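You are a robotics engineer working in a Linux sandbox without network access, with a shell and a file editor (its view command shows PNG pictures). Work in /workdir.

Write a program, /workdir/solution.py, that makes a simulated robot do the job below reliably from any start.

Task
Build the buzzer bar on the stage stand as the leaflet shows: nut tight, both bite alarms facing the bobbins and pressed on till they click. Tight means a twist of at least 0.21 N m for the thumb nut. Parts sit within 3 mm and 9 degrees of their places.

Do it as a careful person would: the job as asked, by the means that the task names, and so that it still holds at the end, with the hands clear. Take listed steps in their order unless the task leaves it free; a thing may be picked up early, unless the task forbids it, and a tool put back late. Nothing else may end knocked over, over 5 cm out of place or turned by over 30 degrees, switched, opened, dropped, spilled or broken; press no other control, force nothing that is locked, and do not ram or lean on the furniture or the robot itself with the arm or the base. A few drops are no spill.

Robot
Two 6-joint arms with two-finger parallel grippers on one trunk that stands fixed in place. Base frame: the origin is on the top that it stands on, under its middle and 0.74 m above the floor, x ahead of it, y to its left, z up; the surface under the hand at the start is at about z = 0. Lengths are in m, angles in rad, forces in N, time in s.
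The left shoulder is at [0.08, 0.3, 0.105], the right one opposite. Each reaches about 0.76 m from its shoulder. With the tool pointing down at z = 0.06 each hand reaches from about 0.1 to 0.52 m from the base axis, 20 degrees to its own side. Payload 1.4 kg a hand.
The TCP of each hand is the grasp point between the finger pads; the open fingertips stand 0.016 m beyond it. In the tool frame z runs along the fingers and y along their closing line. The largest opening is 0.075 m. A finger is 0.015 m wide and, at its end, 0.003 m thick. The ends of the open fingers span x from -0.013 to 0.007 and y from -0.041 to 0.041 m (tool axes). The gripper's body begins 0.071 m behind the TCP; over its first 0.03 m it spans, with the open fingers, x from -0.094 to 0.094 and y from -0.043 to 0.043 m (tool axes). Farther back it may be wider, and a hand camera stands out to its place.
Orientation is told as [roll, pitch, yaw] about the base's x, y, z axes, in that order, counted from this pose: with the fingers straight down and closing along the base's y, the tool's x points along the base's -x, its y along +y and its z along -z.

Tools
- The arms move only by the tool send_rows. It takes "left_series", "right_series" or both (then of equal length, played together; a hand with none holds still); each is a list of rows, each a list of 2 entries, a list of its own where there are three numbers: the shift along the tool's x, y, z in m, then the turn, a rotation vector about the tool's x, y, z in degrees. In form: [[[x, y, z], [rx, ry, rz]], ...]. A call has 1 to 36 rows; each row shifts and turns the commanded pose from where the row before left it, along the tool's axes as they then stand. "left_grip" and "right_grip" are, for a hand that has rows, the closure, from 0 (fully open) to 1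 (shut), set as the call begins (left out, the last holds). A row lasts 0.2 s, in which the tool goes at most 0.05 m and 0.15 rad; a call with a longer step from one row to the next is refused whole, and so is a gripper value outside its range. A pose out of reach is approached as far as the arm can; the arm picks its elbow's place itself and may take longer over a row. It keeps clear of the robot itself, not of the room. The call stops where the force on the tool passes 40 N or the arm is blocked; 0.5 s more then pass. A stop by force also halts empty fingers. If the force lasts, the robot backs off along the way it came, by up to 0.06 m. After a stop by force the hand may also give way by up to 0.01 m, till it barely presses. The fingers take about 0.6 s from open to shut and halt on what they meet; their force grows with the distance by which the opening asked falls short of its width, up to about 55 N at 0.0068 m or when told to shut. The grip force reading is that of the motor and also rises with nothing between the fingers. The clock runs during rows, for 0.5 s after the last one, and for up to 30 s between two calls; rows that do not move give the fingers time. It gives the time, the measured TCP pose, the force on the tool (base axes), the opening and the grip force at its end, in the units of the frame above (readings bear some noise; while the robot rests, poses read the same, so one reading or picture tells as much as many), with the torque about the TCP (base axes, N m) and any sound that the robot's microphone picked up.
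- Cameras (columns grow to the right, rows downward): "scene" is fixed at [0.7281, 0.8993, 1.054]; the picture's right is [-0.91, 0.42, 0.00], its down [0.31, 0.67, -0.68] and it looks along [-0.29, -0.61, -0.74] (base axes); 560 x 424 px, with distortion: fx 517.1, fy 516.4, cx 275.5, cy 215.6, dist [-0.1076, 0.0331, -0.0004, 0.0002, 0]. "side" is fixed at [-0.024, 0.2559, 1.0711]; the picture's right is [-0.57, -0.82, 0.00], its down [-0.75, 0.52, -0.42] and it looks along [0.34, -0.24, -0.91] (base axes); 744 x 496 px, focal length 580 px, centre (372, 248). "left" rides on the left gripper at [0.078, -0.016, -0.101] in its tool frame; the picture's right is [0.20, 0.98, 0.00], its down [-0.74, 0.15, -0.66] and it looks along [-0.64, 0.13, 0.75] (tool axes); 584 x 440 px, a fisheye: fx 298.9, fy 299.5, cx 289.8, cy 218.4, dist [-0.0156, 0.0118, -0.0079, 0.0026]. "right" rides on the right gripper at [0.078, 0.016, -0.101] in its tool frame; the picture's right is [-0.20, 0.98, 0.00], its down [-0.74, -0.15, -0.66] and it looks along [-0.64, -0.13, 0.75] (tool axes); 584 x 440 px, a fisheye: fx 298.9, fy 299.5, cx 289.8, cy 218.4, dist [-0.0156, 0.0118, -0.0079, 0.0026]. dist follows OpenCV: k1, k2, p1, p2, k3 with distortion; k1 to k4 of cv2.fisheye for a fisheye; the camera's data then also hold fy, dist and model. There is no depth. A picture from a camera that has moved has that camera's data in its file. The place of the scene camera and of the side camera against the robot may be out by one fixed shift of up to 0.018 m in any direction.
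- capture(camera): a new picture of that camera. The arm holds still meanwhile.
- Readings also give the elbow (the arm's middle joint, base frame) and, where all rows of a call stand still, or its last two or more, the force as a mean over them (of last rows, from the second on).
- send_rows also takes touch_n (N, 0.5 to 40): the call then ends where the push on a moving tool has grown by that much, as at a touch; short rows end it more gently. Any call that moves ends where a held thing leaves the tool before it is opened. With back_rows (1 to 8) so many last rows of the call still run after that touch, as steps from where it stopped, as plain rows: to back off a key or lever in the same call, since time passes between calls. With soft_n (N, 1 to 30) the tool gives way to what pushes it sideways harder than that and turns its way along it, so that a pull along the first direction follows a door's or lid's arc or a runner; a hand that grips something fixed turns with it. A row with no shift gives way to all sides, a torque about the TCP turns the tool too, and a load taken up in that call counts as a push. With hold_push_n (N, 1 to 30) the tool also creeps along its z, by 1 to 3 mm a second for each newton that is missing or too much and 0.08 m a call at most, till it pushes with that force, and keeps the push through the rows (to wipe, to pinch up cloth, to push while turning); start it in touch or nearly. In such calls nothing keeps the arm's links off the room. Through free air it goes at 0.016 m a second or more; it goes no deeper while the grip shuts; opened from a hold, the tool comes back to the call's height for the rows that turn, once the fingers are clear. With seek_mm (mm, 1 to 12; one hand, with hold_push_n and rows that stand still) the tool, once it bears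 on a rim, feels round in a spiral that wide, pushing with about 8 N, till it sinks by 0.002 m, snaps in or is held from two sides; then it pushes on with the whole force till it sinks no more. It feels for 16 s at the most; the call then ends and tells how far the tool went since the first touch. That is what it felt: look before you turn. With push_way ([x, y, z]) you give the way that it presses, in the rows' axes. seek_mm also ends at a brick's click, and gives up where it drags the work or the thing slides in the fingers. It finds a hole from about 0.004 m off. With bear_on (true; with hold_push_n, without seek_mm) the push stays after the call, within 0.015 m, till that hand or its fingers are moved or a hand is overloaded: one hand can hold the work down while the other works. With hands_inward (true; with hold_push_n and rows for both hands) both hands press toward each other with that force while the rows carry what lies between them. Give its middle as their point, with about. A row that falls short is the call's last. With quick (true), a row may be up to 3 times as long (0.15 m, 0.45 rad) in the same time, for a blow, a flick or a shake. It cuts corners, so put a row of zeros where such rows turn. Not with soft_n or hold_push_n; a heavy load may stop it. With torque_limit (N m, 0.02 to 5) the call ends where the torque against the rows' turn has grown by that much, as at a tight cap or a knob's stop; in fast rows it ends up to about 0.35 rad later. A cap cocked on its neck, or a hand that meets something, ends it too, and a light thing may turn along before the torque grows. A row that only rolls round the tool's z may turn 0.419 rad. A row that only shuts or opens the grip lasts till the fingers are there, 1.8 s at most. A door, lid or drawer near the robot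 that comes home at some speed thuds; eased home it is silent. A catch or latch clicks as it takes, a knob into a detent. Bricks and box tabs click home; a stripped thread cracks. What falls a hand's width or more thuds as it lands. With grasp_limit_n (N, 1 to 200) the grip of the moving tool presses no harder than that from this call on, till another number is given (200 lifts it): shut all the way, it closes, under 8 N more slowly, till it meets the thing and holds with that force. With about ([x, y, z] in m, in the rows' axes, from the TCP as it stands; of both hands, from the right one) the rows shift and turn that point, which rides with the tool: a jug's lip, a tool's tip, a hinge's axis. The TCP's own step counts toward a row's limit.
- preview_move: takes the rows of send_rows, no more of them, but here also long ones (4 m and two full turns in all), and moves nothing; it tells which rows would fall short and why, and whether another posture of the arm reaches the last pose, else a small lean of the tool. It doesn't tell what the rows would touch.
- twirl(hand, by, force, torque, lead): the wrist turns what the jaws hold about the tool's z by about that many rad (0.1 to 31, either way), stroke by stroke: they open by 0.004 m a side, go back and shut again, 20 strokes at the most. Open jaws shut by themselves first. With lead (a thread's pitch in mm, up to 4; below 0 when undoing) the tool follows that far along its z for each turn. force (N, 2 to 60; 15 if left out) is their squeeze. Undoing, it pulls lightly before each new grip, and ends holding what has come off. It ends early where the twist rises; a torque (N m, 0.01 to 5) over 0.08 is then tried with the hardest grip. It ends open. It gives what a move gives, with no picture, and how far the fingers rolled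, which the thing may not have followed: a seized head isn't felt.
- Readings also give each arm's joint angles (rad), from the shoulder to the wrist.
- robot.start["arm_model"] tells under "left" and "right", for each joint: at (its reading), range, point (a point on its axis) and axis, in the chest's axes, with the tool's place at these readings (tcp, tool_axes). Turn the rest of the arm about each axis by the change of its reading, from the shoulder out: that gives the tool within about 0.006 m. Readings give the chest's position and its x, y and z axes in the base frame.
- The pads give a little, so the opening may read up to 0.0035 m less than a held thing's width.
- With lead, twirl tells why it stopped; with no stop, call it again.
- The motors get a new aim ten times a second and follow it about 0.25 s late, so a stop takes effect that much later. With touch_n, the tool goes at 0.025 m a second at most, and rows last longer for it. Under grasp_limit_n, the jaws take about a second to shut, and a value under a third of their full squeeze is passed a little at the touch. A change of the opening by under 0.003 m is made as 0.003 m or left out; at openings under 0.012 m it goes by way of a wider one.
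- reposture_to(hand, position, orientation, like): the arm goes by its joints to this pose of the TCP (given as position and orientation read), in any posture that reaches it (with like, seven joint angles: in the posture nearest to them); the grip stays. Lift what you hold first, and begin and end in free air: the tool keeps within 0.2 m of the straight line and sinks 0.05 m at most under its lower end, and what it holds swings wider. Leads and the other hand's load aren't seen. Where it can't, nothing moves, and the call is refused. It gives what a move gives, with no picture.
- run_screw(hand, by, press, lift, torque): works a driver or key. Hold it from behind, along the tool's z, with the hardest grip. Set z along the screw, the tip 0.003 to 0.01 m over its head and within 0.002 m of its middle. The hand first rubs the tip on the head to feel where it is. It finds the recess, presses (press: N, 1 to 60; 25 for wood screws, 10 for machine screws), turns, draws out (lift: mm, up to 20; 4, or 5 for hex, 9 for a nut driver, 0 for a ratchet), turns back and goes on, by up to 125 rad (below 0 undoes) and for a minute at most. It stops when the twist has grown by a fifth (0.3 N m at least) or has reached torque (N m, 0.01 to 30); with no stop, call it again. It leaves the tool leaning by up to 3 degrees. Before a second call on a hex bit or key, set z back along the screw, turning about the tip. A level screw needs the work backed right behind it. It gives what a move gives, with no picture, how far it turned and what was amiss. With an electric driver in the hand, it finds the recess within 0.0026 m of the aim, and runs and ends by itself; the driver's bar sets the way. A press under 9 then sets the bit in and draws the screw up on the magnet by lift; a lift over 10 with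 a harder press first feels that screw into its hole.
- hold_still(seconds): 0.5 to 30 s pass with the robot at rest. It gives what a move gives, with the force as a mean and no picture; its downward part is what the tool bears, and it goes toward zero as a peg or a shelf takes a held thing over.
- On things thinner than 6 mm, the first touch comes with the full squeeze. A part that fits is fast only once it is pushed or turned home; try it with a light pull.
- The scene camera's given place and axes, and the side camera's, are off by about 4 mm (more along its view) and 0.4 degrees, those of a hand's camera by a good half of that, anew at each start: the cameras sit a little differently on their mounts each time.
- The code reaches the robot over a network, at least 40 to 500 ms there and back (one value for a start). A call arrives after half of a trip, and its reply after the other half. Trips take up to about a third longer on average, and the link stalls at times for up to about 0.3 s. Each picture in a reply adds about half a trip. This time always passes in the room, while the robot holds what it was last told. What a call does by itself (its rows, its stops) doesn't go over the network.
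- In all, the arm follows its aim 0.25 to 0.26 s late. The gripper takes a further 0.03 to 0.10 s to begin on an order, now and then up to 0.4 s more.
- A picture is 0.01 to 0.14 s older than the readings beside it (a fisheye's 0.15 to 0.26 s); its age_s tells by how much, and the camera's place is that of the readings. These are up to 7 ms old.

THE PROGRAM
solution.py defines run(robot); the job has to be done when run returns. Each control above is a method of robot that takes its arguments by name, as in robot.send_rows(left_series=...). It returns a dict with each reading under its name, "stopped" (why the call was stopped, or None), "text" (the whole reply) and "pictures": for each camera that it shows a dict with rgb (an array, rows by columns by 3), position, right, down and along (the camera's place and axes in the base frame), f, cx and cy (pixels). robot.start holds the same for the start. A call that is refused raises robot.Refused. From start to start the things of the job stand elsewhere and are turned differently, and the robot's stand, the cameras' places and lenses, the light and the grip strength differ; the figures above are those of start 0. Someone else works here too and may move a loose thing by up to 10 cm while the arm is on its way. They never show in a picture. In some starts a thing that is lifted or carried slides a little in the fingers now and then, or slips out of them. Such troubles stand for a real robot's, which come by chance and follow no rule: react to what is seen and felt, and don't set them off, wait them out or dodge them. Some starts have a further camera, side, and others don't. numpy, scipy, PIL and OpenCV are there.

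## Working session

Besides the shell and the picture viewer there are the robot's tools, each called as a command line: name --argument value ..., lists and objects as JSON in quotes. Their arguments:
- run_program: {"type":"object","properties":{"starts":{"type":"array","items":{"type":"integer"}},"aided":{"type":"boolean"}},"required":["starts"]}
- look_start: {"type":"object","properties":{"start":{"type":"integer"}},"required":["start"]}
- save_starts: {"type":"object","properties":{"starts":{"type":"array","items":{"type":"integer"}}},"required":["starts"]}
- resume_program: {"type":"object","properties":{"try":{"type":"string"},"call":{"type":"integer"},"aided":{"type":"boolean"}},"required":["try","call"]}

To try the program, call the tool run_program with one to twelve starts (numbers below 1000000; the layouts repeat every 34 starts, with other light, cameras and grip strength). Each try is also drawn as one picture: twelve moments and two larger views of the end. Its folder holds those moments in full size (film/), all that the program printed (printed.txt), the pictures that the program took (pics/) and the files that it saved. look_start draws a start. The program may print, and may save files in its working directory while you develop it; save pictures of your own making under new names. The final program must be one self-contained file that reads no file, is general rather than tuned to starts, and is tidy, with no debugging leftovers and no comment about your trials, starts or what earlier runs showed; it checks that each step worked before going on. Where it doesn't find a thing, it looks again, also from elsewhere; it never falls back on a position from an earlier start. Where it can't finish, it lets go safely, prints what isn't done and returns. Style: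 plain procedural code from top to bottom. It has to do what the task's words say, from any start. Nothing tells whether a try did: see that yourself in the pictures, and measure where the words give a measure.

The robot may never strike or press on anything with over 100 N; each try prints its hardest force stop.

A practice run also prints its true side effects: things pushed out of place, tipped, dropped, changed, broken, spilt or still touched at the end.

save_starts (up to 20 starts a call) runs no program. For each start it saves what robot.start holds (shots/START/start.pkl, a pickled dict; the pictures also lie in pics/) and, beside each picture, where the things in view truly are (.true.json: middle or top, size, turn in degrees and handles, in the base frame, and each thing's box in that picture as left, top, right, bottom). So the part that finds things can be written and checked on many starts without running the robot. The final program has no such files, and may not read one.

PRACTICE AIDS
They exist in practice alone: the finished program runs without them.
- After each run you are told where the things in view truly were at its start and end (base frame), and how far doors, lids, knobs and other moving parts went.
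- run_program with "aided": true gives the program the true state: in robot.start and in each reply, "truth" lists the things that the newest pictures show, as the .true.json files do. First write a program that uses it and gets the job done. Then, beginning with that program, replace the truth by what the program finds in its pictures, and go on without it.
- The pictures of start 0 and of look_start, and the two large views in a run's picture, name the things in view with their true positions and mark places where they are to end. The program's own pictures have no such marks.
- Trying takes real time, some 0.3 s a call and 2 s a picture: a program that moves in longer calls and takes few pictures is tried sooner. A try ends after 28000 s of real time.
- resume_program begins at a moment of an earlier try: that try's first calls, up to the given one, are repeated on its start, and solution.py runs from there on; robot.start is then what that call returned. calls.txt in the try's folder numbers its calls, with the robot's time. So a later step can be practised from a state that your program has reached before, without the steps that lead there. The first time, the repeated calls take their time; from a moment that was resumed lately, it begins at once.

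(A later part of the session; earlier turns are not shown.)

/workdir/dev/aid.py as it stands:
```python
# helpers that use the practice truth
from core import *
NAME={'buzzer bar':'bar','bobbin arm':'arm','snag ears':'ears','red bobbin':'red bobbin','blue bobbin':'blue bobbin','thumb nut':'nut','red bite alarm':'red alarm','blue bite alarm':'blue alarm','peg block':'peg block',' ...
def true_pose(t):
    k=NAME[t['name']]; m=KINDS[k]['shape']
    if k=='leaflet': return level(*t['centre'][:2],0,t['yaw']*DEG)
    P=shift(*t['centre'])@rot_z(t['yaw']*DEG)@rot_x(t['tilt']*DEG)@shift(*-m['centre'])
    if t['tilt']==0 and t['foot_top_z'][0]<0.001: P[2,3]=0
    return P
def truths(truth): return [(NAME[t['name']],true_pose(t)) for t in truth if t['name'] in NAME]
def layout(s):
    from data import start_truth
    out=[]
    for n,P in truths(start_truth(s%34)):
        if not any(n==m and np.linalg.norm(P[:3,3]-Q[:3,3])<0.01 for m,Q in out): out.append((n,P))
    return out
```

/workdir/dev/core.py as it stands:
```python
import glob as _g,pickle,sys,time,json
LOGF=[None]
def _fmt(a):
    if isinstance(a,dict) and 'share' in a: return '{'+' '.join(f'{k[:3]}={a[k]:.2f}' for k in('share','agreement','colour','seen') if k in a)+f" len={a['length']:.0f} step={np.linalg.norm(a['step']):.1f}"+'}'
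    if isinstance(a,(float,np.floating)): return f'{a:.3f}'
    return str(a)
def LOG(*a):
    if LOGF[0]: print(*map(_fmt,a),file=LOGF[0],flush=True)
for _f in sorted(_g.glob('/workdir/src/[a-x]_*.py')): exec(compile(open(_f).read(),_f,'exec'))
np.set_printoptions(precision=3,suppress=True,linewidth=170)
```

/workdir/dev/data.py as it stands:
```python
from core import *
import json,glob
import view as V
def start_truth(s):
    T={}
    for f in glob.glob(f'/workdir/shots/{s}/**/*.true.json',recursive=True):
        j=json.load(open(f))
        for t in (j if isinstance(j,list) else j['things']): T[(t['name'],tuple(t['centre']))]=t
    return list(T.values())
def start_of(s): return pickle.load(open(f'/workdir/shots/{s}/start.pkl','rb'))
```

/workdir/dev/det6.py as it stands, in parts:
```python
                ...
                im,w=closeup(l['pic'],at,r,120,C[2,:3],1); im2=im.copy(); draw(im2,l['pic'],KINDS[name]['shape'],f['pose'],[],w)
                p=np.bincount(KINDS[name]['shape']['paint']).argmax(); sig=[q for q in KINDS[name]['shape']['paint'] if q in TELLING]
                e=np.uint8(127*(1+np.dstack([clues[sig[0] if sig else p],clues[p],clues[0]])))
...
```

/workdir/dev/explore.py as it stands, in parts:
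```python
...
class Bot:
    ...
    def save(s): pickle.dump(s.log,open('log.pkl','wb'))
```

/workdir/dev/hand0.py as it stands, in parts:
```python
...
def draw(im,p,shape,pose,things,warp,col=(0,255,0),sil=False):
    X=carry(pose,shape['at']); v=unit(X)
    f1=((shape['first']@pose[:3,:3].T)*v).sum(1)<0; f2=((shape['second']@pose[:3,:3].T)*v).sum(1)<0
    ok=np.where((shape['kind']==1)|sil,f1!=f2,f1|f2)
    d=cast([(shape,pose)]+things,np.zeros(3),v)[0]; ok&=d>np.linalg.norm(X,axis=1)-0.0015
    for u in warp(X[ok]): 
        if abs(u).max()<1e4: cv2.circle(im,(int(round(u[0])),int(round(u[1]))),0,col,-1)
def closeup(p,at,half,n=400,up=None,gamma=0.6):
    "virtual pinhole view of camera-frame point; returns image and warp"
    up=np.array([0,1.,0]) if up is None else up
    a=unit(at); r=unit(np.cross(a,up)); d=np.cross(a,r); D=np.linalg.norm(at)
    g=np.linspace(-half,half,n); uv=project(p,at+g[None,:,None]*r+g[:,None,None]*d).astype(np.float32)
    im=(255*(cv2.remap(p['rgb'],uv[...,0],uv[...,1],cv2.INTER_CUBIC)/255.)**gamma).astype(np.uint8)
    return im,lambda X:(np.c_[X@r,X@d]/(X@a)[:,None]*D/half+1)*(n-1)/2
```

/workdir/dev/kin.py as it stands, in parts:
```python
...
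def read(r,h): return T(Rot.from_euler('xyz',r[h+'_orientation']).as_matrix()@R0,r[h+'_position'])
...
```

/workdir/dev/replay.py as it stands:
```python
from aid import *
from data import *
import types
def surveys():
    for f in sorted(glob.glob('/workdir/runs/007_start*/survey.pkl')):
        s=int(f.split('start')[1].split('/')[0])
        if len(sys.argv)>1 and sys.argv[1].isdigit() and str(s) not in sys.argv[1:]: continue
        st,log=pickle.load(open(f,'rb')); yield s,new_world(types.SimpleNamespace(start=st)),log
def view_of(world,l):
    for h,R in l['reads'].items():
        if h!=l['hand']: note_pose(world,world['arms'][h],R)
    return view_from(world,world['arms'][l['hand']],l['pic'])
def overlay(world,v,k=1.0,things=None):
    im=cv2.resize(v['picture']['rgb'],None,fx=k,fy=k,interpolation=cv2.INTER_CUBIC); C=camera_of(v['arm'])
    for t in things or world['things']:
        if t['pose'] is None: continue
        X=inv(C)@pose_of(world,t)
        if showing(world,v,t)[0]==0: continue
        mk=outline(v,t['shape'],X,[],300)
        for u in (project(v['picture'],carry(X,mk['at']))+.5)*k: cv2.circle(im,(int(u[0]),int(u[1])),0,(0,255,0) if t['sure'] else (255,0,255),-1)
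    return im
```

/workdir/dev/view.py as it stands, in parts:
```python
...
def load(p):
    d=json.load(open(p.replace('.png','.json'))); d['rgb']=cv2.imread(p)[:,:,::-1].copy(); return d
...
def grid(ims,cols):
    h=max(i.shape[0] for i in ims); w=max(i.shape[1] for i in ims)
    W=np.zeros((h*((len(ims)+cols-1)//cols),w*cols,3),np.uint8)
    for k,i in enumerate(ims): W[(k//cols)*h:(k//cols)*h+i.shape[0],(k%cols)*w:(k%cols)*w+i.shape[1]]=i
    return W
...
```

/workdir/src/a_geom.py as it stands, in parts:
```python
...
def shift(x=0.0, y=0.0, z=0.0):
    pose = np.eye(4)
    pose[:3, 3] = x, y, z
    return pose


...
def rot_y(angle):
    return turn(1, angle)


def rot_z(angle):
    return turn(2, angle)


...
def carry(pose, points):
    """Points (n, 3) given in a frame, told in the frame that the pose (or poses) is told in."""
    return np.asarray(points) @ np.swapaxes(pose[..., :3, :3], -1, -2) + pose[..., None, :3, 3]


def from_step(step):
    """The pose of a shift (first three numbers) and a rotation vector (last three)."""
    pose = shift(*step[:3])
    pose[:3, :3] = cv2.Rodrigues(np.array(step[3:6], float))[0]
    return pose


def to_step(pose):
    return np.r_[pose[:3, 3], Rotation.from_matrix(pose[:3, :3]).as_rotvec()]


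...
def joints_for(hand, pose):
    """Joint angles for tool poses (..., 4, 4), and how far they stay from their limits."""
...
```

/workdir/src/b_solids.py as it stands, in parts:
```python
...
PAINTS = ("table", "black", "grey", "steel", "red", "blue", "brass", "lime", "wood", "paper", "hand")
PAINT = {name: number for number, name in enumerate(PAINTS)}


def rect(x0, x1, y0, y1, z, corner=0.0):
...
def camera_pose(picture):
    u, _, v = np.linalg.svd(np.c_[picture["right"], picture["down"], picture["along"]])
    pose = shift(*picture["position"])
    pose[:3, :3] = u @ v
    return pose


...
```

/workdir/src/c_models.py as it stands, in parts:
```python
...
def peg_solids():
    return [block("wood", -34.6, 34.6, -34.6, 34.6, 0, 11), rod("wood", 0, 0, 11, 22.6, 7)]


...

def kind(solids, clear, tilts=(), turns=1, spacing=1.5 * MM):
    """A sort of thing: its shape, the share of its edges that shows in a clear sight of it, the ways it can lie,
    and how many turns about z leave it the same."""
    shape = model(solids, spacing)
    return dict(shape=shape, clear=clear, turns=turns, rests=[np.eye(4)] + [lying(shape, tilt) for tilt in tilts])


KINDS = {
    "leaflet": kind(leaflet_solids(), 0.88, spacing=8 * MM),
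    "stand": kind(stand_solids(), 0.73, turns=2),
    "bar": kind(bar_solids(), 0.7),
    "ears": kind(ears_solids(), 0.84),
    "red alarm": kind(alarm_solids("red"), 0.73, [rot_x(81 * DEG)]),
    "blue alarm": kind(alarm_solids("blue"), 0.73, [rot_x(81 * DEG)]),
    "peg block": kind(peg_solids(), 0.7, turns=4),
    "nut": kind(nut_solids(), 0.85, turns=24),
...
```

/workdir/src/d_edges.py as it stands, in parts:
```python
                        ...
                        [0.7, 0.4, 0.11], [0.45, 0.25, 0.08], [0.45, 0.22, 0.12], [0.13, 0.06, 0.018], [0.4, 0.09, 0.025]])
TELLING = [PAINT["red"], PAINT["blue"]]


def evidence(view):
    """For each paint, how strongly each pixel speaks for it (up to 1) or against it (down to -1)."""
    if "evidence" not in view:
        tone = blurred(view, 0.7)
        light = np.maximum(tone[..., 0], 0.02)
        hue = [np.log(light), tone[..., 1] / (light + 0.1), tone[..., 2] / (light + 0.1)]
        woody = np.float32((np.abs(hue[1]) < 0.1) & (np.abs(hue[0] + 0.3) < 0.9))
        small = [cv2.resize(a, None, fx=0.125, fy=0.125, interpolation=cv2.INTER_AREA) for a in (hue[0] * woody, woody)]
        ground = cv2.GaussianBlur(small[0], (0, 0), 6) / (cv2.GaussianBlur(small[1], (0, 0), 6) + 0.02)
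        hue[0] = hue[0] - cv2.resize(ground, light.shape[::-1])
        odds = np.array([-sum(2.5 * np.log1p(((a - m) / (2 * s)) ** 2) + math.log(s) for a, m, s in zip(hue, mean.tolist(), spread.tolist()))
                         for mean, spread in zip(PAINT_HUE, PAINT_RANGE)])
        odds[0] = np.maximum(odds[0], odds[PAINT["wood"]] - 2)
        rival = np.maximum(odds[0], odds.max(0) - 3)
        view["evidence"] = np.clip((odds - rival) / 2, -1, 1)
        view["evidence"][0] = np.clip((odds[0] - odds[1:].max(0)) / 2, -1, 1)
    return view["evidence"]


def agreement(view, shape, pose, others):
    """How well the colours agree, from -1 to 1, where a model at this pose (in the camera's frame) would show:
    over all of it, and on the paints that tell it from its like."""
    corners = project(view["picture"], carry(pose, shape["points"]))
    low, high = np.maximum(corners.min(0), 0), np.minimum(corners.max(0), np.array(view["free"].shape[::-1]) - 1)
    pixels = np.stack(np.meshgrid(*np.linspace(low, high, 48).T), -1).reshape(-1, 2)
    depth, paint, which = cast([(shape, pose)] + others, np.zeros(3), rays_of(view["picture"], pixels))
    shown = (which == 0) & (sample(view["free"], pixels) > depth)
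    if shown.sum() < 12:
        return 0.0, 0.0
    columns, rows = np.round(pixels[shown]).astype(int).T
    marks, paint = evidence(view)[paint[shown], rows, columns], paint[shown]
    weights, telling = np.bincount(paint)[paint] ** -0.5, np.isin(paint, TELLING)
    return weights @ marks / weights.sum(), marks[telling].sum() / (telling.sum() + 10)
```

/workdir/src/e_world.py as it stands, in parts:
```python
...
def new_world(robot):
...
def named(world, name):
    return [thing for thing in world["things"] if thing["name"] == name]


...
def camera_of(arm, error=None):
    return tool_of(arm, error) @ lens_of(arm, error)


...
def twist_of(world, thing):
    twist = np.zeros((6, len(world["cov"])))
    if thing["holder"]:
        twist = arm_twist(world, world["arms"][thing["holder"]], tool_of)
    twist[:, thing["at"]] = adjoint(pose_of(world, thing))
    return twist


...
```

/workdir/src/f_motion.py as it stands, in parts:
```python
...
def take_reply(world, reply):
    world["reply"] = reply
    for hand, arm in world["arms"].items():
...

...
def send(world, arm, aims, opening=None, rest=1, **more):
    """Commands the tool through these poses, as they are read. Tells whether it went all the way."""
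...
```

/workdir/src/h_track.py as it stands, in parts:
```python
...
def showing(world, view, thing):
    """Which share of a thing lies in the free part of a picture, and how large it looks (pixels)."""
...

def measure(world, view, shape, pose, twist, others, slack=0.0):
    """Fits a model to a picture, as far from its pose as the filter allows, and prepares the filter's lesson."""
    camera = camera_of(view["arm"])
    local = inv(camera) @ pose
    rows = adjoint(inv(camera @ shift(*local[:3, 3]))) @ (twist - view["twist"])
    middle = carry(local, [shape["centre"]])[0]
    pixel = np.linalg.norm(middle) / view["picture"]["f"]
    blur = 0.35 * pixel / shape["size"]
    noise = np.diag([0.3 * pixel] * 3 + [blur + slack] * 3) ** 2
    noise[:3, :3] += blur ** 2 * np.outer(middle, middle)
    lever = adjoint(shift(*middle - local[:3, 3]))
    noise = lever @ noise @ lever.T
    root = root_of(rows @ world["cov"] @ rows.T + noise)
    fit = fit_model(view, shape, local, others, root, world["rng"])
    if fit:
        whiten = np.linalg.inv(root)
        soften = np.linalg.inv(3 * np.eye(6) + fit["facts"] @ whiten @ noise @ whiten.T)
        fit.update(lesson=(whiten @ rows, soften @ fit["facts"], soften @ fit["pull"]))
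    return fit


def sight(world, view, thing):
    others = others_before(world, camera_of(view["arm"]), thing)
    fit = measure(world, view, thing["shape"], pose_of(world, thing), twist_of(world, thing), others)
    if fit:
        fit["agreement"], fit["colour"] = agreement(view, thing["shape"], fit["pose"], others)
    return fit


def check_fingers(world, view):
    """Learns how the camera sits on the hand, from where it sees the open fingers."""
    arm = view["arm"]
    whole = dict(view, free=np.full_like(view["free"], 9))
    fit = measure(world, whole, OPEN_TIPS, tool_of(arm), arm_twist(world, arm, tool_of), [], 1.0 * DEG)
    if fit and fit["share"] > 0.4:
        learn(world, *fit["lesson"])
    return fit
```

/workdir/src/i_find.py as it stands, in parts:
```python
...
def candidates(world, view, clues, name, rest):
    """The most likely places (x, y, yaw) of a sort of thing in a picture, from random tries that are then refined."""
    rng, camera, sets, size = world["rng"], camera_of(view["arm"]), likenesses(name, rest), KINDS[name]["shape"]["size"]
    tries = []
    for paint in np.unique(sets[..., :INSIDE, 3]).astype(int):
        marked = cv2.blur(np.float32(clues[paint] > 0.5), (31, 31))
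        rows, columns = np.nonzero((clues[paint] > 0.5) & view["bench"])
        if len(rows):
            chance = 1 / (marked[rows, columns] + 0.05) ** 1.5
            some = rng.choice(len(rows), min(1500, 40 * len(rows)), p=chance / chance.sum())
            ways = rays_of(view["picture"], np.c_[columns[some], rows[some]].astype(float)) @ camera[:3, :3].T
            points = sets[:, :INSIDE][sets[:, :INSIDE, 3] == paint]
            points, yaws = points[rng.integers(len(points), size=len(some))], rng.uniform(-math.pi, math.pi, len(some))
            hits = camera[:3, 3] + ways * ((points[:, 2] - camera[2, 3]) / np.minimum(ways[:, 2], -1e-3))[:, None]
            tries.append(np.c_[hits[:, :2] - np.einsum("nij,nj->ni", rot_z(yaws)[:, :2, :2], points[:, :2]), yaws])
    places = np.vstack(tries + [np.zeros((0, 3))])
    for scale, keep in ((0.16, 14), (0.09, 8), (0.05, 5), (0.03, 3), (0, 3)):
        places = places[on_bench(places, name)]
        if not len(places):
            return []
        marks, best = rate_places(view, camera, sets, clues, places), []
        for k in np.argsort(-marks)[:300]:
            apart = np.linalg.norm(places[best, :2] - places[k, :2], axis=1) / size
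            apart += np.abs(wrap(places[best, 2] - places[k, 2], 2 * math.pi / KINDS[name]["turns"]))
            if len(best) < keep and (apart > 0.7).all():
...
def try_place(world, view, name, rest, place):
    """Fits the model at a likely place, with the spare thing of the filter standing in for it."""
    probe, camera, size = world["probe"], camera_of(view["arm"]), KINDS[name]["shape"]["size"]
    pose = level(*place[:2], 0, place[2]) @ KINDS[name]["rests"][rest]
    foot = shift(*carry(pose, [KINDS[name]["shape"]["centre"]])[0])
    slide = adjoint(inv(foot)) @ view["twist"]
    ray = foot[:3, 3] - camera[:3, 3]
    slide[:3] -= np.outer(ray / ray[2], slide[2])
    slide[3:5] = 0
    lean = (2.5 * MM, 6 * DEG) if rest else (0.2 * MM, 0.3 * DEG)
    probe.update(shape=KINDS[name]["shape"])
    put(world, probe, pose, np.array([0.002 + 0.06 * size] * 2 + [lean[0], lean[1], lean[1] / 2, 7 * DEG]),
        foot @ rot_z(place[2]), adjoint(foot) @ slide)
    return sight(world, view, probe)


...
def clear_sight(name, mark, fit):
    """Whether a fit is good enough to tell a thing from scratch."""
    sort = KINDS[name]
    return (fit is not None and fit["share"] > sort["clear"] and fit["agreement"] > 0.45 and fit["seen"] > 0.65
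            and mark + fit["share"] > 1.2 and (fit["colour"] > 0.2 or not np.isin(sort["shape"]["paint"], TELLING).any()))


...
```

View /workdir/pics/a.png

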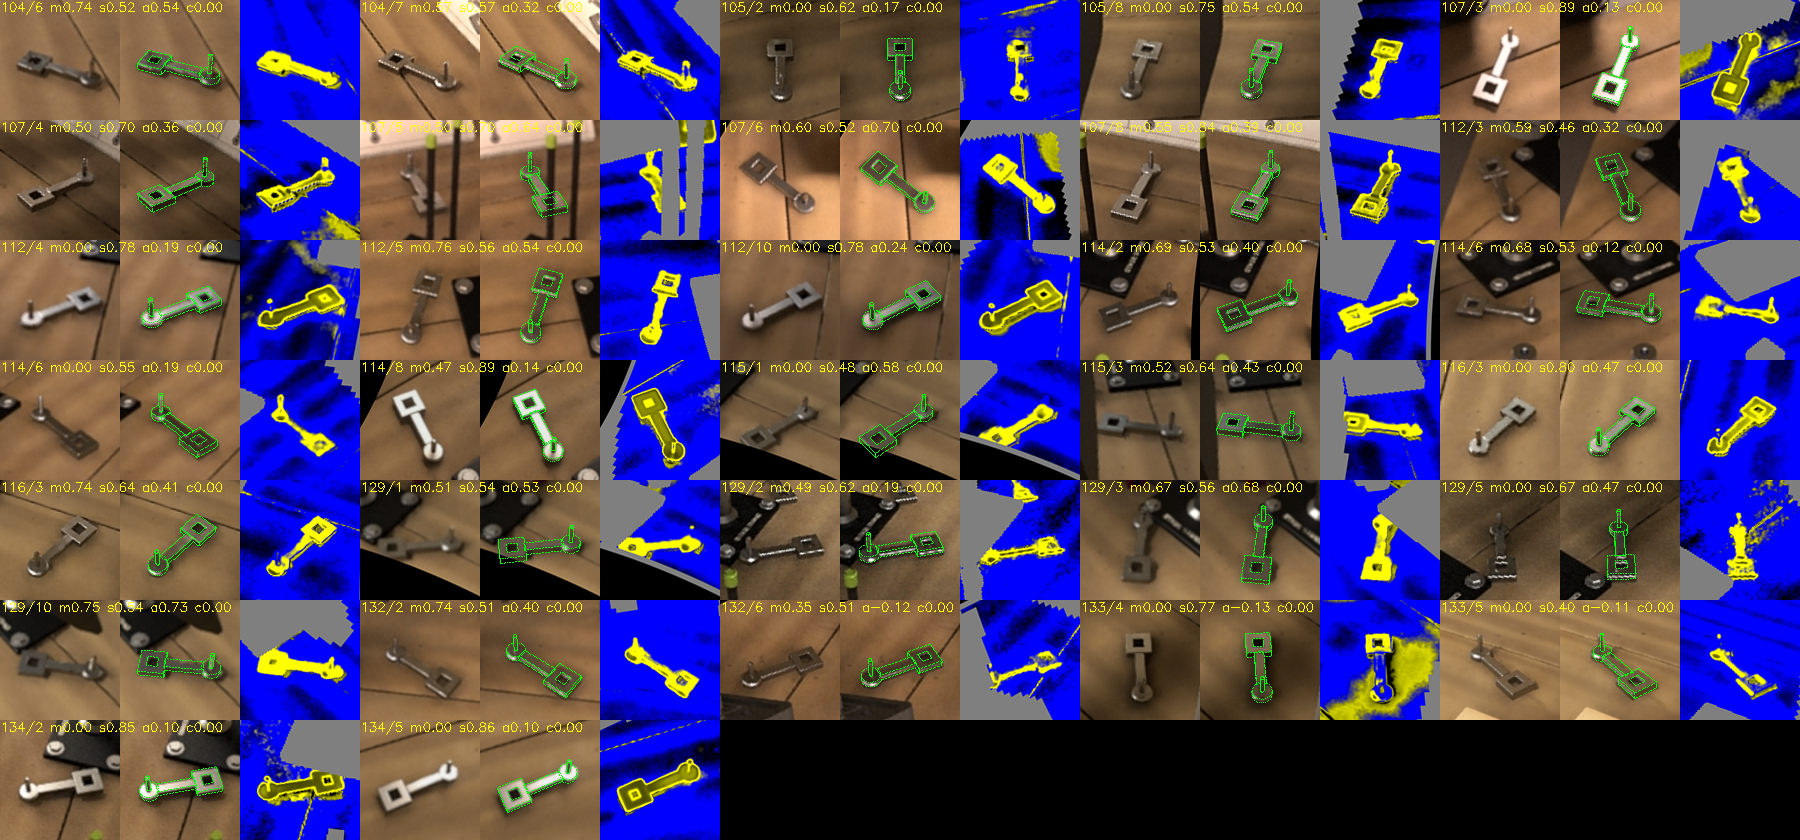

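```bash
cd /workdir; python - <<'E'
p='src/d_edges.py'; s=open(p).read()
s=s.replace('''        odds[0] = np.maximum(odds[0], odds[PAINT["wood"]] - 2)
''','''        odds[0] = np.maximum(odds[0], odds[PAINT["wood"]] - 2)
        odds[STEEL] = np.maximum(odds[STEEL], odds[PAINT["paper"]] - 1)
''')
s=s.replace('TELLING = [PAINT["red"], PAINT["blue"]]\n','')
a=s.index('    marks, paint = evidence(view)')
s=s[:a]+'''    marks, paint = evidence(view)[:, rows, columns], paint[shown]
    weights = np.bincount(paint)[paint] ** -0.5
    side = 1.0 * (paint == RED) - (paint == BLUE)
    colour = side @ (np.maximum(marks[RED], 0) - np.maximum(marks[BLUE], 0)) / (np.abs(side).sum() + 10)
    return weights @ marks[paint, np.arange(len(paint))] / weights.sum(), colour
'''
open(p,'w').write(s)
p='src/b_solids.py'; s=open(p).read()
s=s.replace('''PAINT = {name: number for number, name in enumerate(PAINTS)}
''','''PAINT = {name: number for number, name in enumerate(PAINTS)}
STEEL, RED, BLUE = PAINT["steel"], PAINT["red"], PAINT["blue"]
''')
open(p,'w').write(s)
p='src/i_find.py'; s=open(p).read()
s=s.replace('''    return (fit is not None and fit["share"] > sort["clear"] and fit["agreement"] > 0.45 and fit["seen"] > 0.65
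            and mark + fit["share"] > 1.2 and (fit["colour"] > 0.2 or not np.isin(sort["shape"]["paint"], TELLING).any()))
''','''    if fit is None or fit["seen"] < 0.65 or (fit["colour"] < 0.2 and np.isin(sort["shape"]["paint"], (RED, BLUE)).any()):
        return False
    return fit["share"] - sort["clear"] + 0.3 * min(mark - 0.55, 0.2) + 0.3 * min(fit["agreement"] - 0.5, 0) > 0
''')
s=s.replace('''            some = rng.choice(len(rows), min(1500, 40 * len(rows)), p=chance / chance.sum())''','''            some = rng.choice(len(rows), min(6000 if name == "arm" else 1500, 40 * len(rows)), p=chance / chance.sum())''')
s=s.replace("((0.16, 14), (0.09, 8), (0.05, 5), (0.03, 3), (0, 3))","((0.16, 24), (0.09, 12), (0.05, 6), (0.03, 4), (0, 4))")
open(p,'w').write(s)
E
cd dev; sed -i 's/in TELLING/in (RED,BLUE)/' det6.py; for k in "peg block" "red alarm" "blue alarm" "red bobbin" "blue bobbin" bar ears nut arm; do echo $k; python det6.py "$k"; cp ../pics/a.png "../pics/m_$k.png"; done; python - <<'E'
from data import *
print([ (t['name'],t['size']) for t in start_truth(0) if 'peg' in t['name']])
E
```

```text
peg block
51 0.803921568627451 [[0.223 0.683 0.247 0.    0.    0.472]
 [0.652 0.726 0.602 0.    1.    0.708]
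 [0.749 0.763 0.79  0.    1.    2.417]]
red alarm
27 0.9259259259259259 [[0.362 0.768 0.625 0.412 1.    0.407]
 [0.499 0.784 0.759 0.644 1.    0.531]
 [0.66  0.799 0.871 0.825 1.    0.677]]
blue alarm
24 0.875 [[0.479 0.698 0.68  0.728 0.3   0.751]
 [0.592 0.722 0.811 0.763 1.    0.937]
 [0.678 0.782 0.895 0.853 1.    1.495]]
red bobbin
26 0.9230769230769231 [[0.52  0.757 0.67  0.373 1.    0.86 ]
 [0.698 0.815 0.735 0.651 1.    1.164]
 [0.783 0.85  0.807 0.748 1.    1.314]]
blue bobbin
26 0.8846153846153846 [[0.673 0.659 0.609 0.413 0.5   0.961]
 [0.746 0.742 0.719 0.692 1.    1.203]
 [0.811 0.773 0.796 0.945 1.    1.408]]
bar
15 0.9333333333333333 [[0.624 0.748 0.589 0.    1.    0.482]
 [0.642 0.782 0.621 0.    1.    0.59 ]
 [0.692 0.811 0.657 0.    1.    0.711]]
ears
40 0.925 [[0.544 0.868 0.622 0.    1.    0.411]
 [0.642 0.883 0.731 0.    1.    0.554]
 [0.779 0.908 0.788 0.    1.    0.722]]
nut
24 0.9583333333333334 [[0.735 0.907 0.933 0.    1.    0.636]
 [0.901 0.914 0.959 0.    1.    0.681]
 [0.939 0.928 0.971 0.    1.    0.882]]
arm
56 0.7857142857142857 [[0.378 0.53  0.297 0.    0.    0.53 ]
 [0.645 0.574 0.575 0.    1.    0.778]
 [0.765 0.645 0.679 0.    1.    1.183]]
[('peg block', [0.07, 0.07, 0.023]), ('peg block', [0.07, 0.07, 0.023])]
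```

```bash
cd /workdir/dev; python det4.py; cat > det7.py <<'E'
from replay import *
from hand0 import closeup,draw
name=sys.argv[-1]; out=[]
for s,w0,log in surveys():
    world=pickle.load(open(f'/tmp/w{s}.pkl','rb'))
    for i,l in enumerate(log):
        v=view_of(world,l); C=camera_of(v['arm'])
        for t in named(world,name):
            if not t['sure']: continue
            part,size=showing(world,v,t)
            if part<0.9 or size<65: continue
            f=sight(world,v,t); at=carry(f['pose'],[t['shape']['centre']])[0]; r=t['shape']['size']*1.1
            im,w=closeup(l['pic'],at,r,260,C[2,:3],1); draw(im,l['pic'],t['shape'],f['pose'],[],w); out.append(im)
V.save(V.grid(out[:12],6))
E
python det7.py "peg block"
```

```text
104 7.4 peg block:6mm/0deg/n9 arm:7mm/-1deg/n8
105 8.0 peg block:1mm/0deg/n2?
107 9.8 peg block:7mm/-0deg/n4 red alarm:NONE
111 6.8 peg block:5mm/0deg/n5
112 6.3
114 6.8 peg block:1mm/1deg/n2?
115 11.4 blue alarm:10mm/-7deg/n1? blue bobbin:4mm/0deg/n3 peg block:NONE
116 7.2
129 6.7 peg block:4mm/-0deg/n1?
132 6.0 blue alarm:1mm/-5deg/n4 arm:2mm/-0deg/n1? arm:NONE
133 9.1 peg block:7mm/0deg/n8 arm:151mm/-48deg/n1 ears:NONE peg block:NONE
134 6.1 red alarm:6mm/-1deg/n6 peg block:610mm/34deg/n6
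```

View /workdir/pics/a.png

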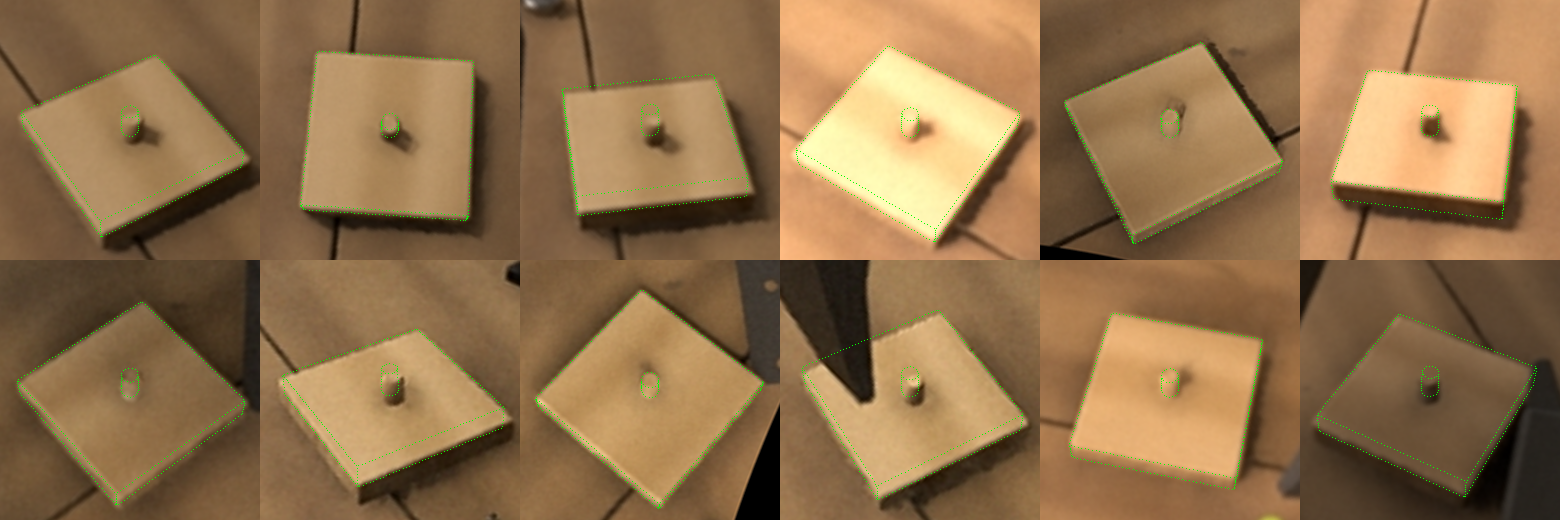

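```bash
cd /workdir; python - <<'E'
p='src/h_track.py'; s=open(p).read()
s=s.replace("def measure(world, view, shape, pose, twist, others, slack=0.0):","def measure(world, view, shape, pose, twist, others, slack):")
s=s.replace("noise = np.diag([0.3 * pixel] * 3 + [blur + slack] * 3) ** 2","noise = np.diag([0.3 * pixel + slack[0]] * 3 + [blur + slack[1]] * 3) ** 2")
s=s.replace('''twist_of(world, thing), others)''','''twist_of(world, thing), others, thing["slack"])''')
s=s.replace("[], 1.0 * DEG)","[], (0.0, DEG))")
open(p,'w').write(s)
p='src/c_models.py'; s=open(p).read()
s=s.replace("spacing=1.5 * MM):\n    \"\"\"A sort","spacing=1.5 * MM, slack=(0.0, 0.0)):\n    \"\"\"A sort")
s=s.replace('''    and how many turns about z leave it the same."""''','''    how many turns about z leave it the same, and by what shift and turn a fit of it may be out."""''')
s=s.replace("return dict(shape=shape, clear=clear, turns=turns, rests","return dict(shape=shape, clear=clear, turns=turns, slack=slack,\n                rests")
s=s.replace("kind(peg_solids(), 0.7, turns=4)","kind(peg_solids(), 0.68, turns=4, slack=(4 * MM, 4 * DEG))")
open(p,'w').write(s)
p='src/i_find.py'; s=open(p).read()
s=s.replace('probe.update(shape=KINDS[name]["shape"])','probe.update(KINDS[name])')
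open(p,'w').write(s)
E
cd dev; python det4.py; cat > jt.py <<'E'
from replay import *
for s,world,log in surveys():
    prev={};D=[]
    for l in log:
        h=l['hand']; a=world['arms'][h]
        q=joints_for(h,camera_pose(l['pic'])@inv(a['mount']))[0]; qa=joints_for(h,l['aim'])[0]; qr=joints_for(h,l['reads'][h])[0]
        if h in prev: D.append(np.r_[(q-qa)/DEG*np.sign(qa-prev[h]),(q-qa)/DEG,(q-qr)/DEG])
        prev[h]=qa
    D=np.array(D); print(s,'along',np.median(D[:,:6],0).round(2),'abs',np.abs(D[:,6:12]).max(0).round(2),'mean',D[:,6:12].mean(0).round(2),'creep',np.abs(D[:,12:]).max(0).round(2))
E
python jt.py
```

```text
104 7.3 peg block:6mm/-1deg/n9 arm:6mm/-1deg/n8
105 6.9 peg block:2mm/-2deg/n2?
107 8.5 red alarm:2mm/-1deg/n1? peg block:5mm/0deg/n4
111 6.7 peg block:6mm/-0deg/n5
112 6.3 peg block:7mm/3deg/n6
114 6.2
115 10.7 blue alarm:11mm/-6deg/n1? blue bobbin:4mm/-0deg/n3 peg block:NONE
116 6.9 peg block:5mm/3deg/n6
129 5.4 peg block:4mm/3deg/n5?
132 5.8 blue alarm:2mm/-4deg/n4 peg block:5mm/1deg/n5 peg block:4mm/2deg/n5 arm:2mm/-0deg/n1? arm:NONE
133 9.8 peg block:7mm/1deg/n8 arm:1mm/0deg/n1? ears:NONE peg block:NONE
134 6.6 peg block:613mm/34deg/n6
104 along [ 0.09 -0.12  0.08 -0.06 -0.17 -0.29] abs [0.61 0.66 1.08 0.76 0.4  0.76] mean [-0.13  0.21 -0.15 -0.09 -0.04 -0.11] creep [0. 0. 0. 0. 0. 0.]
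105 along [-0.01 -0.04 -0.03 -0.02 -0.08 -0.21] abs [0.49 0.62 0.94 0.65 0.23 0.56] mean [-0.11  0.12  0.03 -0.07  0.02 -0.08] creep [0. 0. 0. 0. 0. 0.]
107 along [ 0.28  0.04 -0.16 -0.22 -0.13 -0.15] abs [0.71 0.4  0.62 0.46 0.33 0.84] mean [ 0.11 -0.03 -0.13  0.09  0.01  0.16] creep [0. 0. 0. 0. 0. 0.]
111 along [ 0.08 -0.21 -0.12  0.01 -0.17 -0.08] abs [0.24 1.01 1.58 0.88 0.39 0.32] mean [-0.07 -0.26  0.4  -0.08 -0.05 -0.13] creep [0. 0. 0. 0. 0. 0.]
112 along [-0.05 -0.24 -0.29  0.19 -0.02 -0.24] abs [0.54 1.   1.62 0.66 0.34 0.67] mean [ 0.11 -0.08  0.22 -0.08  0.    0.18] creep [0. 0. 0. 0. 0. 0.]
114 along [ 0.08 -0.19 -0.17 -0.07 -0.11 -0.3 ] abs [1.36 0.66 1.35 0.75 0.23 1.27] mean [-0.2   0.23 -0.31  0.11  0.04 -0.18] creep [0. 0. 0. 0. 0. 0.]
115 along [ 0.04 -0.01 -0.19 -0.02 -0.12 -0.22] abs [0.6  0.63 0.66 0.55 0.37 0.39] mean [-0.03 -0.03 -0.03  0.08 -0.07  0.06] creep [0. 0. 0. 0. 0. 0.]
116 along [-0.21 -0.12 -0.22 -0.08 -0.08 -0.13] abs [0.39 1.24 2.56 1.38 0.58 0.51] mean [-0.1   0.15 -0.34  0.22  0.02 -0.1 ] creep [0. 0. 0. 0. 0. 0.]
129 along [ 0.06 -0.26 -0.31 -0.09 -0.07  0.02] abs [0.36 0.67 0.59 0.4  0.33 0.63] mean [-0.11 -0.13  0.02  0.02 -0.05 -0.07] creep [0. 0. 0. 0. 0. 0.]
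132 along [ 0.09 -0.2   0.18  0.18 -0.06 -0.21] abs [0.6  0.59 0.57 0.48 0.46 0.88] mean [-0.08 -0.21  0.25 -0.16 -0.07 -0.01] creep [0. 0. 0. 0. 0. 0.]
133 along [-0.16 -0.09 -0.14 -0.1  -0.12  0.02] abs [0.99 1.01 1.67 1.73 0.46 0.95] mean [ 0.16 -0.35  0.19  0.21 -0.06  0.23] creep [0. 0. 0. 0. 0. 0.]
134 along [-0.07 -0.24 -0.19  0.12  0.   -0.15] abs [0.65 0.61 1.08 0.61 0.29 0.61] mean [ 0.11 -0.11  0.25 -0.13  0.03  0.18] creep [0. 0. 0. 0. 0. 0.]
```

```bash
cd /workdir; cat > solution.py <<'E'
import sys; sys.path.insert(0,'/workdir/dev')
from aid import *
def run(robot):
    world=new_world(robot); arm=world['arms']['left']; out=open('log.txt','w')
    def P(*a): print(*a,file=out,flush=True)
    H=shift(0.36,0.5,0.09)@rot_z(0.5)@rot_y(-0.2)@DOWN
    send(world,arm,[shift(0.38,0.4,0.13)@DOWN,H],rest=2)
    for ax in range(3):
        L=[]
        for k in list(range(1,7))+list(range(5,-7,-1))+list(range(-5,1)):
            send(world,arm,[shift(*np.eye(3)[ax]*k*0.5e-3)@H],rest=0); L.append(np.r_[k*0.5,(arm['read'][:3,3]-H[:3,3])*1e3])
        P('axis',ax); P(np.array(L).T.round(1))
    rng=np.random.default_rng(0)
    for t in range(5):
        send(world,arm,[H@from_step(np.r_[rng.normal(size=3)*0.015,rng.normal(size=3)*0.1]),H],rest=1)
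        L=[]
        for k in range(5):
            e=to_step(inv(arm['read'])@H); L.append(np.r_[e[:3]*1e3,e[3:]/DEG,(joints_for('left',H)[0]-arm['q'])/DEG])
            if k==0:
                take_reply(world,robot.hold_still(seconds=1.0)); continue
            send(world,arm,[arm['aim']@from_step(e)],rest=1)
        P('servo'); P(np.array(L).round(2))
    send(world,arm,[shift(0,0,-0.05)@H],opening=0.02,rest=2)
    for k in range(16):
        send(world,arm,[shift(0,0,-0.05-0.003*k)@H],rest=2); r=world['reply']
        P(round(arm['aim'][2,3]*1e3,1),(arm['read'][:3,3]-[0.36,0.5,0])*1e3,r['left_ft_force'],r['left_ft_torque'],r['stopped'])
        if r['left_ft_force'][2]>25: break
    for n in (2,5):
        send(world,arm,[shift(0,0,-0.05)@H],rest=2)
        send(world,arm,[shift(0,0,-0.05-0.004*k)@H for k in range(1,12)],rest=0,touch_n=n); r=world['reply']
        P(n,arm['read'][:3,3]*1e3,r['text'])
        take_reply(world,robot.hold_still(seconds=1.0)); P(arm['read'][:3,3]*1e3,world['reply']['left_ft_force'])
    send(world,arm,[H],rest=2); P((arm['read'][:3,3]-H[:3,3])*1e3)
E
```

```text
(no output)
```

run_program --starts '[0]' --aided true

```text
start 0: the program ran to its end; ended at 150 s after 124 calls; force stops 0; side effects: none; picture: runs/008_start0/film.png
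truly, at the start (base frame, m): buzzer bar middle [0.167, 0.053, 0.022], turned 3.0 degrees; bobbin arm middle [0.501, 0.375, 0.014], turned 7.0 degrees; snag ears middle [0.338, 0.198, 0.06], turned 47.0 degrees; red bobbin middle [0.495, 0.116, 0.014], turned -162.0 degrees; bobbin arm middle [0.193, -0.104, 0.014], turned -167.0 degrees; snag ears middle [0.269, -0.192, 0.06], turned 121.0 degrees; blue bobbin middle [0.435, 0.01, 0.014], turned 64.0 degrees; thumb nut middle [0.36, -0.207, 0.006], turned -91.0 degrees; red bite alarm middle [0.204, 0.213, 0.016], turned -63.0 degrees; blue bite alarm middle [0.447, -0.116, 0.016], turned -9.0 degrees; peg block middle [0.39, -0.29, 0.012], turned -90.0 degrees; peg block middle [0.39, 0.29, 0.012], turned -90.0 degrees; leaflet middle [0.695, -0.126, 0.133], turned -88.0 degrees
truly, at the end (base frame, m): buzzer bar middle [0.167, 0.053, 0.022], turned 3.0 degrees; bobbin arm middle [0.501, 0.375, 0.014], turned 7.0 degrees; snag ears middle [0.338, 0.198, 0.06], turned 47.0 degrees; red bobbin middle [0.495, 0.116, 0.014], turned -162.0 degrees; bobbin arm middle [0.193, -0.104, 0.014], turned -167.0 degrees; snag ears middle [0.269, -0.192, 0.06], turned 121.0 degrees; blue bobbin middle [0.435, 0.01, 0.014], turned 64.0 degrees; thumb nut middle [0.36, -0.207, 0.006], turned -91.0 degrees; red bite alarm middle [0.204, 0.213, 0.016], turned -63.0 degrees; blue bite alarm middle [0.447, -0.116, 0.016], turned -9.0 degrees; peg block middle [0.39, -0.29, 0.012], turned -90.0 degrees; peg block middle [0.39, 0.29, 0.012], turned -90.0 degrees; leaflet middle [0.695, -0.126, 0.133], turned -88.0 degrees
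```

```bash
cd /workdir; cat runs/008*/log.txt | cut -c1-900
```

```text
axis 0
[[ 0.5  1.   1.5  2.   2.5  3.   2.5  2.   1.5  1.   0.5  0.  -0.5 -1.  -1.5 -2.  -2.5 -3.  -2.5 -2.  -1.5 -1.  -0.5  0. ]
 [-1.1  0.2  0.2  0.6  1.3  1.4  1.4  1.5  1.5  0.1 -0.1 -0.1 -0.6 -1.7 -1.9 -1.9 -1.9 -3.1 -2.8 -2.7 -2.7 -2.7 -1.5 -1.5]
 [ 0.5  0.6  0.4  0.4  0.3  0.2  0.2  0.2  0.2  0.   0.1  0.1  0.3 -0.1  0.2  0.2  0.2  0.1 -0.2 -0.2 -0.2 -0.2  0.   0. ]
 [-0.4  0.6  0.6  0.8  0.8 -0.1 -0.1 -0.1 -0.1 -1.1 -0.5 -0.5 -1.  -0.8 -0.3 -0.4 -0.3  0.5  0.4  0.4  0.4  0.5  0.6  0.6]]
axis 1
[[ 0.5  1.   1.5  2.   2.5  3.   2.5  2.   1.5  1.   0.5  0.  -0.5 -1.  -1.5 -2.  -2.5 -3.  -2.5 -2.  -1.5 -1.  -0.5  0. ]
 [-1.3 -0.7 -0.8 -0.9 -0.5 -0.6 -0.6 -0.1 -0.1 -0.2 -0.3 -1.2 -0.7 -0.6 -0.6 -0.6 -0.6 -0.8 -0.8 -0.4 -0.8 -0.9 -0.9 -0.3]
 [-0.2  0.9  1.   1.3  2.5  2.7  2.7  1.9  1.9  0.9  0.9  0.3 -0.5 -1.  -1.1 -1.1 -1.1 -2.2 -2.3 -1.1 -1.2 -1.2 -1.2  0. ]
 [ 0.1  0.   0.1  0.4  1.   0.6  0.6  0.6  0.6 -0.1 -0.2 -0.7 -0.6 -0.4 -0.4 -0.4 -0.4 -0.5 -0.5  0.6 -0.2 -0.2 -0.3 -0.1]]
axis 2
[[ 0.5  1.   1.5  2.   2.5  3.   2.5  2.   1.5  1.   0.5  0.  -0.5 -1.  -1.5 -2.  -2.5 -3.  -2.5 -2.  -1.5 -1.  -0.5  0. ]
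 [ 0.2  0.2  0.2  0.  -0.4 -0.3 -0.3 -0.3 -0.4  0.1  0.1  0.1 -0.4 -0.4 -0.1 -0.9 -0.9 -0.3  0.1  0.2 -0.3 -0.4 -0.3 -0.2]
 [-0.5 -0.3 -0.3 -0.5 -0.4 -0.3 -0.3 -0.3 -0.2 -0.2 -0.2 -0.2 -1.   0.3 -0.2 -0.4 -0.4 -0.7  0.1  0.  -0.6 -0.3 -0.2  0.2]
 [ 0.8  1.   1.   2.3  2.5  2.6  2.6  2.6  2.   1.6  1.7  1.6  0.1 -0.1 -0.3 -2.  -2.  -2.5 -2.3 -2.3 -2.6 -2.3 -2.1 -0.7]]
servo
[[-0.09  0.49  0.33  0.07  0.34 -0.22  0.12  0.38 -0.45  0.42  0.06 -0.1 ]
 [-0.04  0.4   0.32  0.07  0.34 -0.22  0.1   0.37 -0.43  0.41  0.06 -0.12]
 [-1.09 -0.    0.94 -0.08  0.06  0.17 -0.08  0.34 -0.29  0.   -0.1   0.1 ]
 [ 0.44 -0.3  -0.39 -0.1  -0.46  0.06 -0.07 -0.57  0.7  -0.6  -0.08 -0.02]
 [-0.5   0.39 -0.82  0.1  -0.29 -0.06  0.12 -0.2   0.06 -0.14  0.15  0.06]]
servo
[[ 0.25  0.1   0.36  0.13  0.23  0.06  0.06  0.2  -0.18  0.22  0.12  0.12]
 [ 0.21  0.1   0.16  0.15  0.23  0.17  0.05  0.19 -0.22  0.27  0.14  0.23]
 [-0.03  0.09  0.11 -0.14 -0.06 -0.11 -0.03 -0.05  0.09 -0.11 -0.14 -0.15]
 [ 0.08  0.14  0.19 -0.14 -0.06 -0.11 -0.02 -0.07  0.14 -0.14 -0.14 -0.14]
 [-0.01  0.09  0.21 -0.14 -0.06 -0.11 -0.03 -0.05  0.11 -0.13 -0.14 -0.15]]
servo
[[-1.88 -1.11  0.88  0.26 -0.06  0.17 -0.1   0.4  -0.42 -0.02  0.25  0.07]
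 [-1.9  -1.11  0.79  0.26 -0.06  0.17 -0.1   0.4  -0.44  0.    0.25  0.07]
 [ 0.79 -0.34  0.66 -0.15  0.17 -0.17 -0.1   0.02  0.16 -0.02 -0.18 -0.26]
 [ 0.88  0.29  0.53 -0.15  0.17 -0.17  0.    0.    0.15  0.   -0.16 -0.16]
 [ 0.31  0.29 -1.18 -0.08 -0.46  0.17  0.01 -0.57  0.53 -0.42 -0.04  0.17]]
servo
[[-0.45 -0.51  0.4  -0.07  0.34 -0.34 -0.09  0.43 -0.52  0.42 -0.12 -0.42]
 [-0.45 -0.51  0.4  -0.07  0.34 -0.34 -0.09  0.43 -0.52  0.42 -0.12 -0.42]
 [ 0.87  0.43  0.34 -0.01 -0.29 -0.06  0.09 -0.43  0.69 -0.55  0.03  0.03]
 [-1.35  0.26 -0.75  0.08 -0.34  0.39  0.03 -0.08 -0.12 -0.14  0.11  0.42]
 [-0.34  0.12  0.38  0.05  0.23  0.22 -0.    0.31 -0.36  0.27  0.03  0.23]]
servo
[[-0.49  0.34 -0.31  0.13  0.11  0.06  0.09  0.21 -0.37  0.29  0.13  0.15]
 [-0.42  0.26 -0.22  0.13  0.11  0.06  0.08  0.2  -0.34  0.26  0.13  0.14]
 [-0.15 -0.1   0.13  0.13  0.23  0.06  0.02  0.26 -0.34  0.31  0.11  0.08]
 [ 0.22 -0.26  0.36 -0.16 -0.06 -0.22 -0.08 -0.09  0.22 -0.2  -0.17 -0.31]
 [ 0.19 -0.17  0.47 -0.08 -0.06  0.17 -0.08 -0.08  0.22 -0.21 -0.09  0.09]]
40.0 [-0.3  0.3 42. ] [-0.5, -0.4, 1.6] [0.0, -0.02, 0.01] None
37.0 [-0.4 -0.2 38.7] [-1.5, -1.6, 0.5] [-0.02, -0.01, 0.04] None
34.0 [-0.5  0.5 35.7] [0.7, -0.1, 1.1] [0.0, 0.0, -0.01] None
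31.0 [ 0.4  0.1 32.3] [0.6, 0.1, 0.7] [-0.01, 0.04, 0.0] None
28.0 [ 0.1  0.1 30. ] [0.1, -1.0, 1.5] [-0.01, 0.03, 0.01] None
25.0 [ 0.2  0.2 26.6] [0.4, 0.1, 2.3] [-0.01, 0.02, 0.02] None
22.0 [-0.1  0.6 22.9] [-0.7, 0.0, 1.1] [-0.01, 0.0, 0.04] None
19.0 [ 0.4  0.3 20.2] [-0.1, -1.0, 2.1] [-0.01, 0.0, 0.01] None
16.0 [ 0.1  0.4 18.3] [1.6, 0.4, 4.5] [0.0, 0.06, -0.03] None
13.0 [-0.1  0.4 17.5] [3.3, 1.7, 11.4] [-0.03, 0.14, -0.03] None
10.0 [-0.7  0.4 16.9] [1.8, 1.0, 15.7] [-0.01, 0.16, -0.02] None
7.0 [-0.3 -0.1 16.2] [0.5, -0.2, 21.1] [-0.07, 0.18, 0.0] None
4.0 [-0.7 -0.5 15.2] [-1.5, -1.4, 25.7] [0.09, 0.08, 0.01] None
2 [358.4 499.6  38.8] t: 141.9
left_position: [0.3584, 0.4996, 0.0388]
left_orientation: [-0.002, -0.197, 0.502]
left_ft_force: [2.0, 0.9, 0.5]
left_ft_torque: [-0.01, 0.02, 0.03]
left_grip_width: 0.0195
left_finger_force: 0.0
left_joint angles: [-0.588, 0.358, 0.0, 1.731, 0.857, 1.553, -0.084]
left_elbow: [0.1539, 0.3621, 0.3519]
right_position: [0.3986, -0.2981, 0.1307]
right_orientation: [0.002, -0.002, -0.004]
right_ft_force: [0.6, 0.9, -0.5]
right_ft_torque: [-0.03, -0.02, 0.0]
right_grip_width: 0.0749
right_finger_force: 0.1
right_joint angles: [0.003, 0.435, 0.0, 1.271, 1.435, 1.569, 0.007]
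right_elbow: [0.1911, -0.2991, 0.3441]
left joints allow a turn about the tool's z of: [1.92, -2.269]
chest position: [0.0001, 0.0, 0.1051]
chest axes: [[1.0, 0.0, 0.0], [0.0, 1.0, 0.0], [0.0, 0.0, 1.0]]
stopped in row 2 (left hand): the force on the tool changed by as much as was asked; the commanded pose now lies on the row's line, as far along as the tool got
[359.2 500.1  39.1] [-2.2, -1.3, -0.1]
5 [361.3 500.7  35.6] t: 146.6
left_position: [0.3613, 0.5007, 0.0356]
left_orientation: [0.001, -0.202, 0.499]
left_ft_force: [-1.3, -0.6, -0.7]
left_ft_torque: [0.02, 0.0, -0.04]
left_grip_width: 0.0195
left_finger_force: 0.0
left_joint angles: [-0.585, 0.368, 0.0, 1.73, 0.841, 1.555, -0.084]
left_elbow: [0.156, 0.363, 0.3507]
right_position: [0.3986, -0.2981, 0.1307]
right_orientation: [0.002, -0.002, -0.004]
right_ft_force: [0.5, 0.0, 0.3]
right_ft_torque: [0.0, -0.04, -0.02]
right_grip_width: 0.0749
right_finger_force: 0.0
right_joint angles: [0.003, 0.435, 0.0, 1.271, 1.435, 1.569, 0.007]
right_elbow: [0.1911, -0.2991, 0.3441]
left joints allow a turn about the tool's z of: [1.92, -2.269]
chest position: [0.0001, 0.0, 0.1051]
chest axes: [[1.0, 0.0, 0.0], [0.0, 1.0, 0.0], [0.0, 0.0, 1.0]]
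stopped in row 3 (left hand): the force on the tool changed by as much as was asked; the commanded pose now lies on the row's line, as far along as the tool got
[361.4 500.8  35.6] [-0.8, -0.9, -0.2]
[ 0.1 -0.9 -1. ]
```

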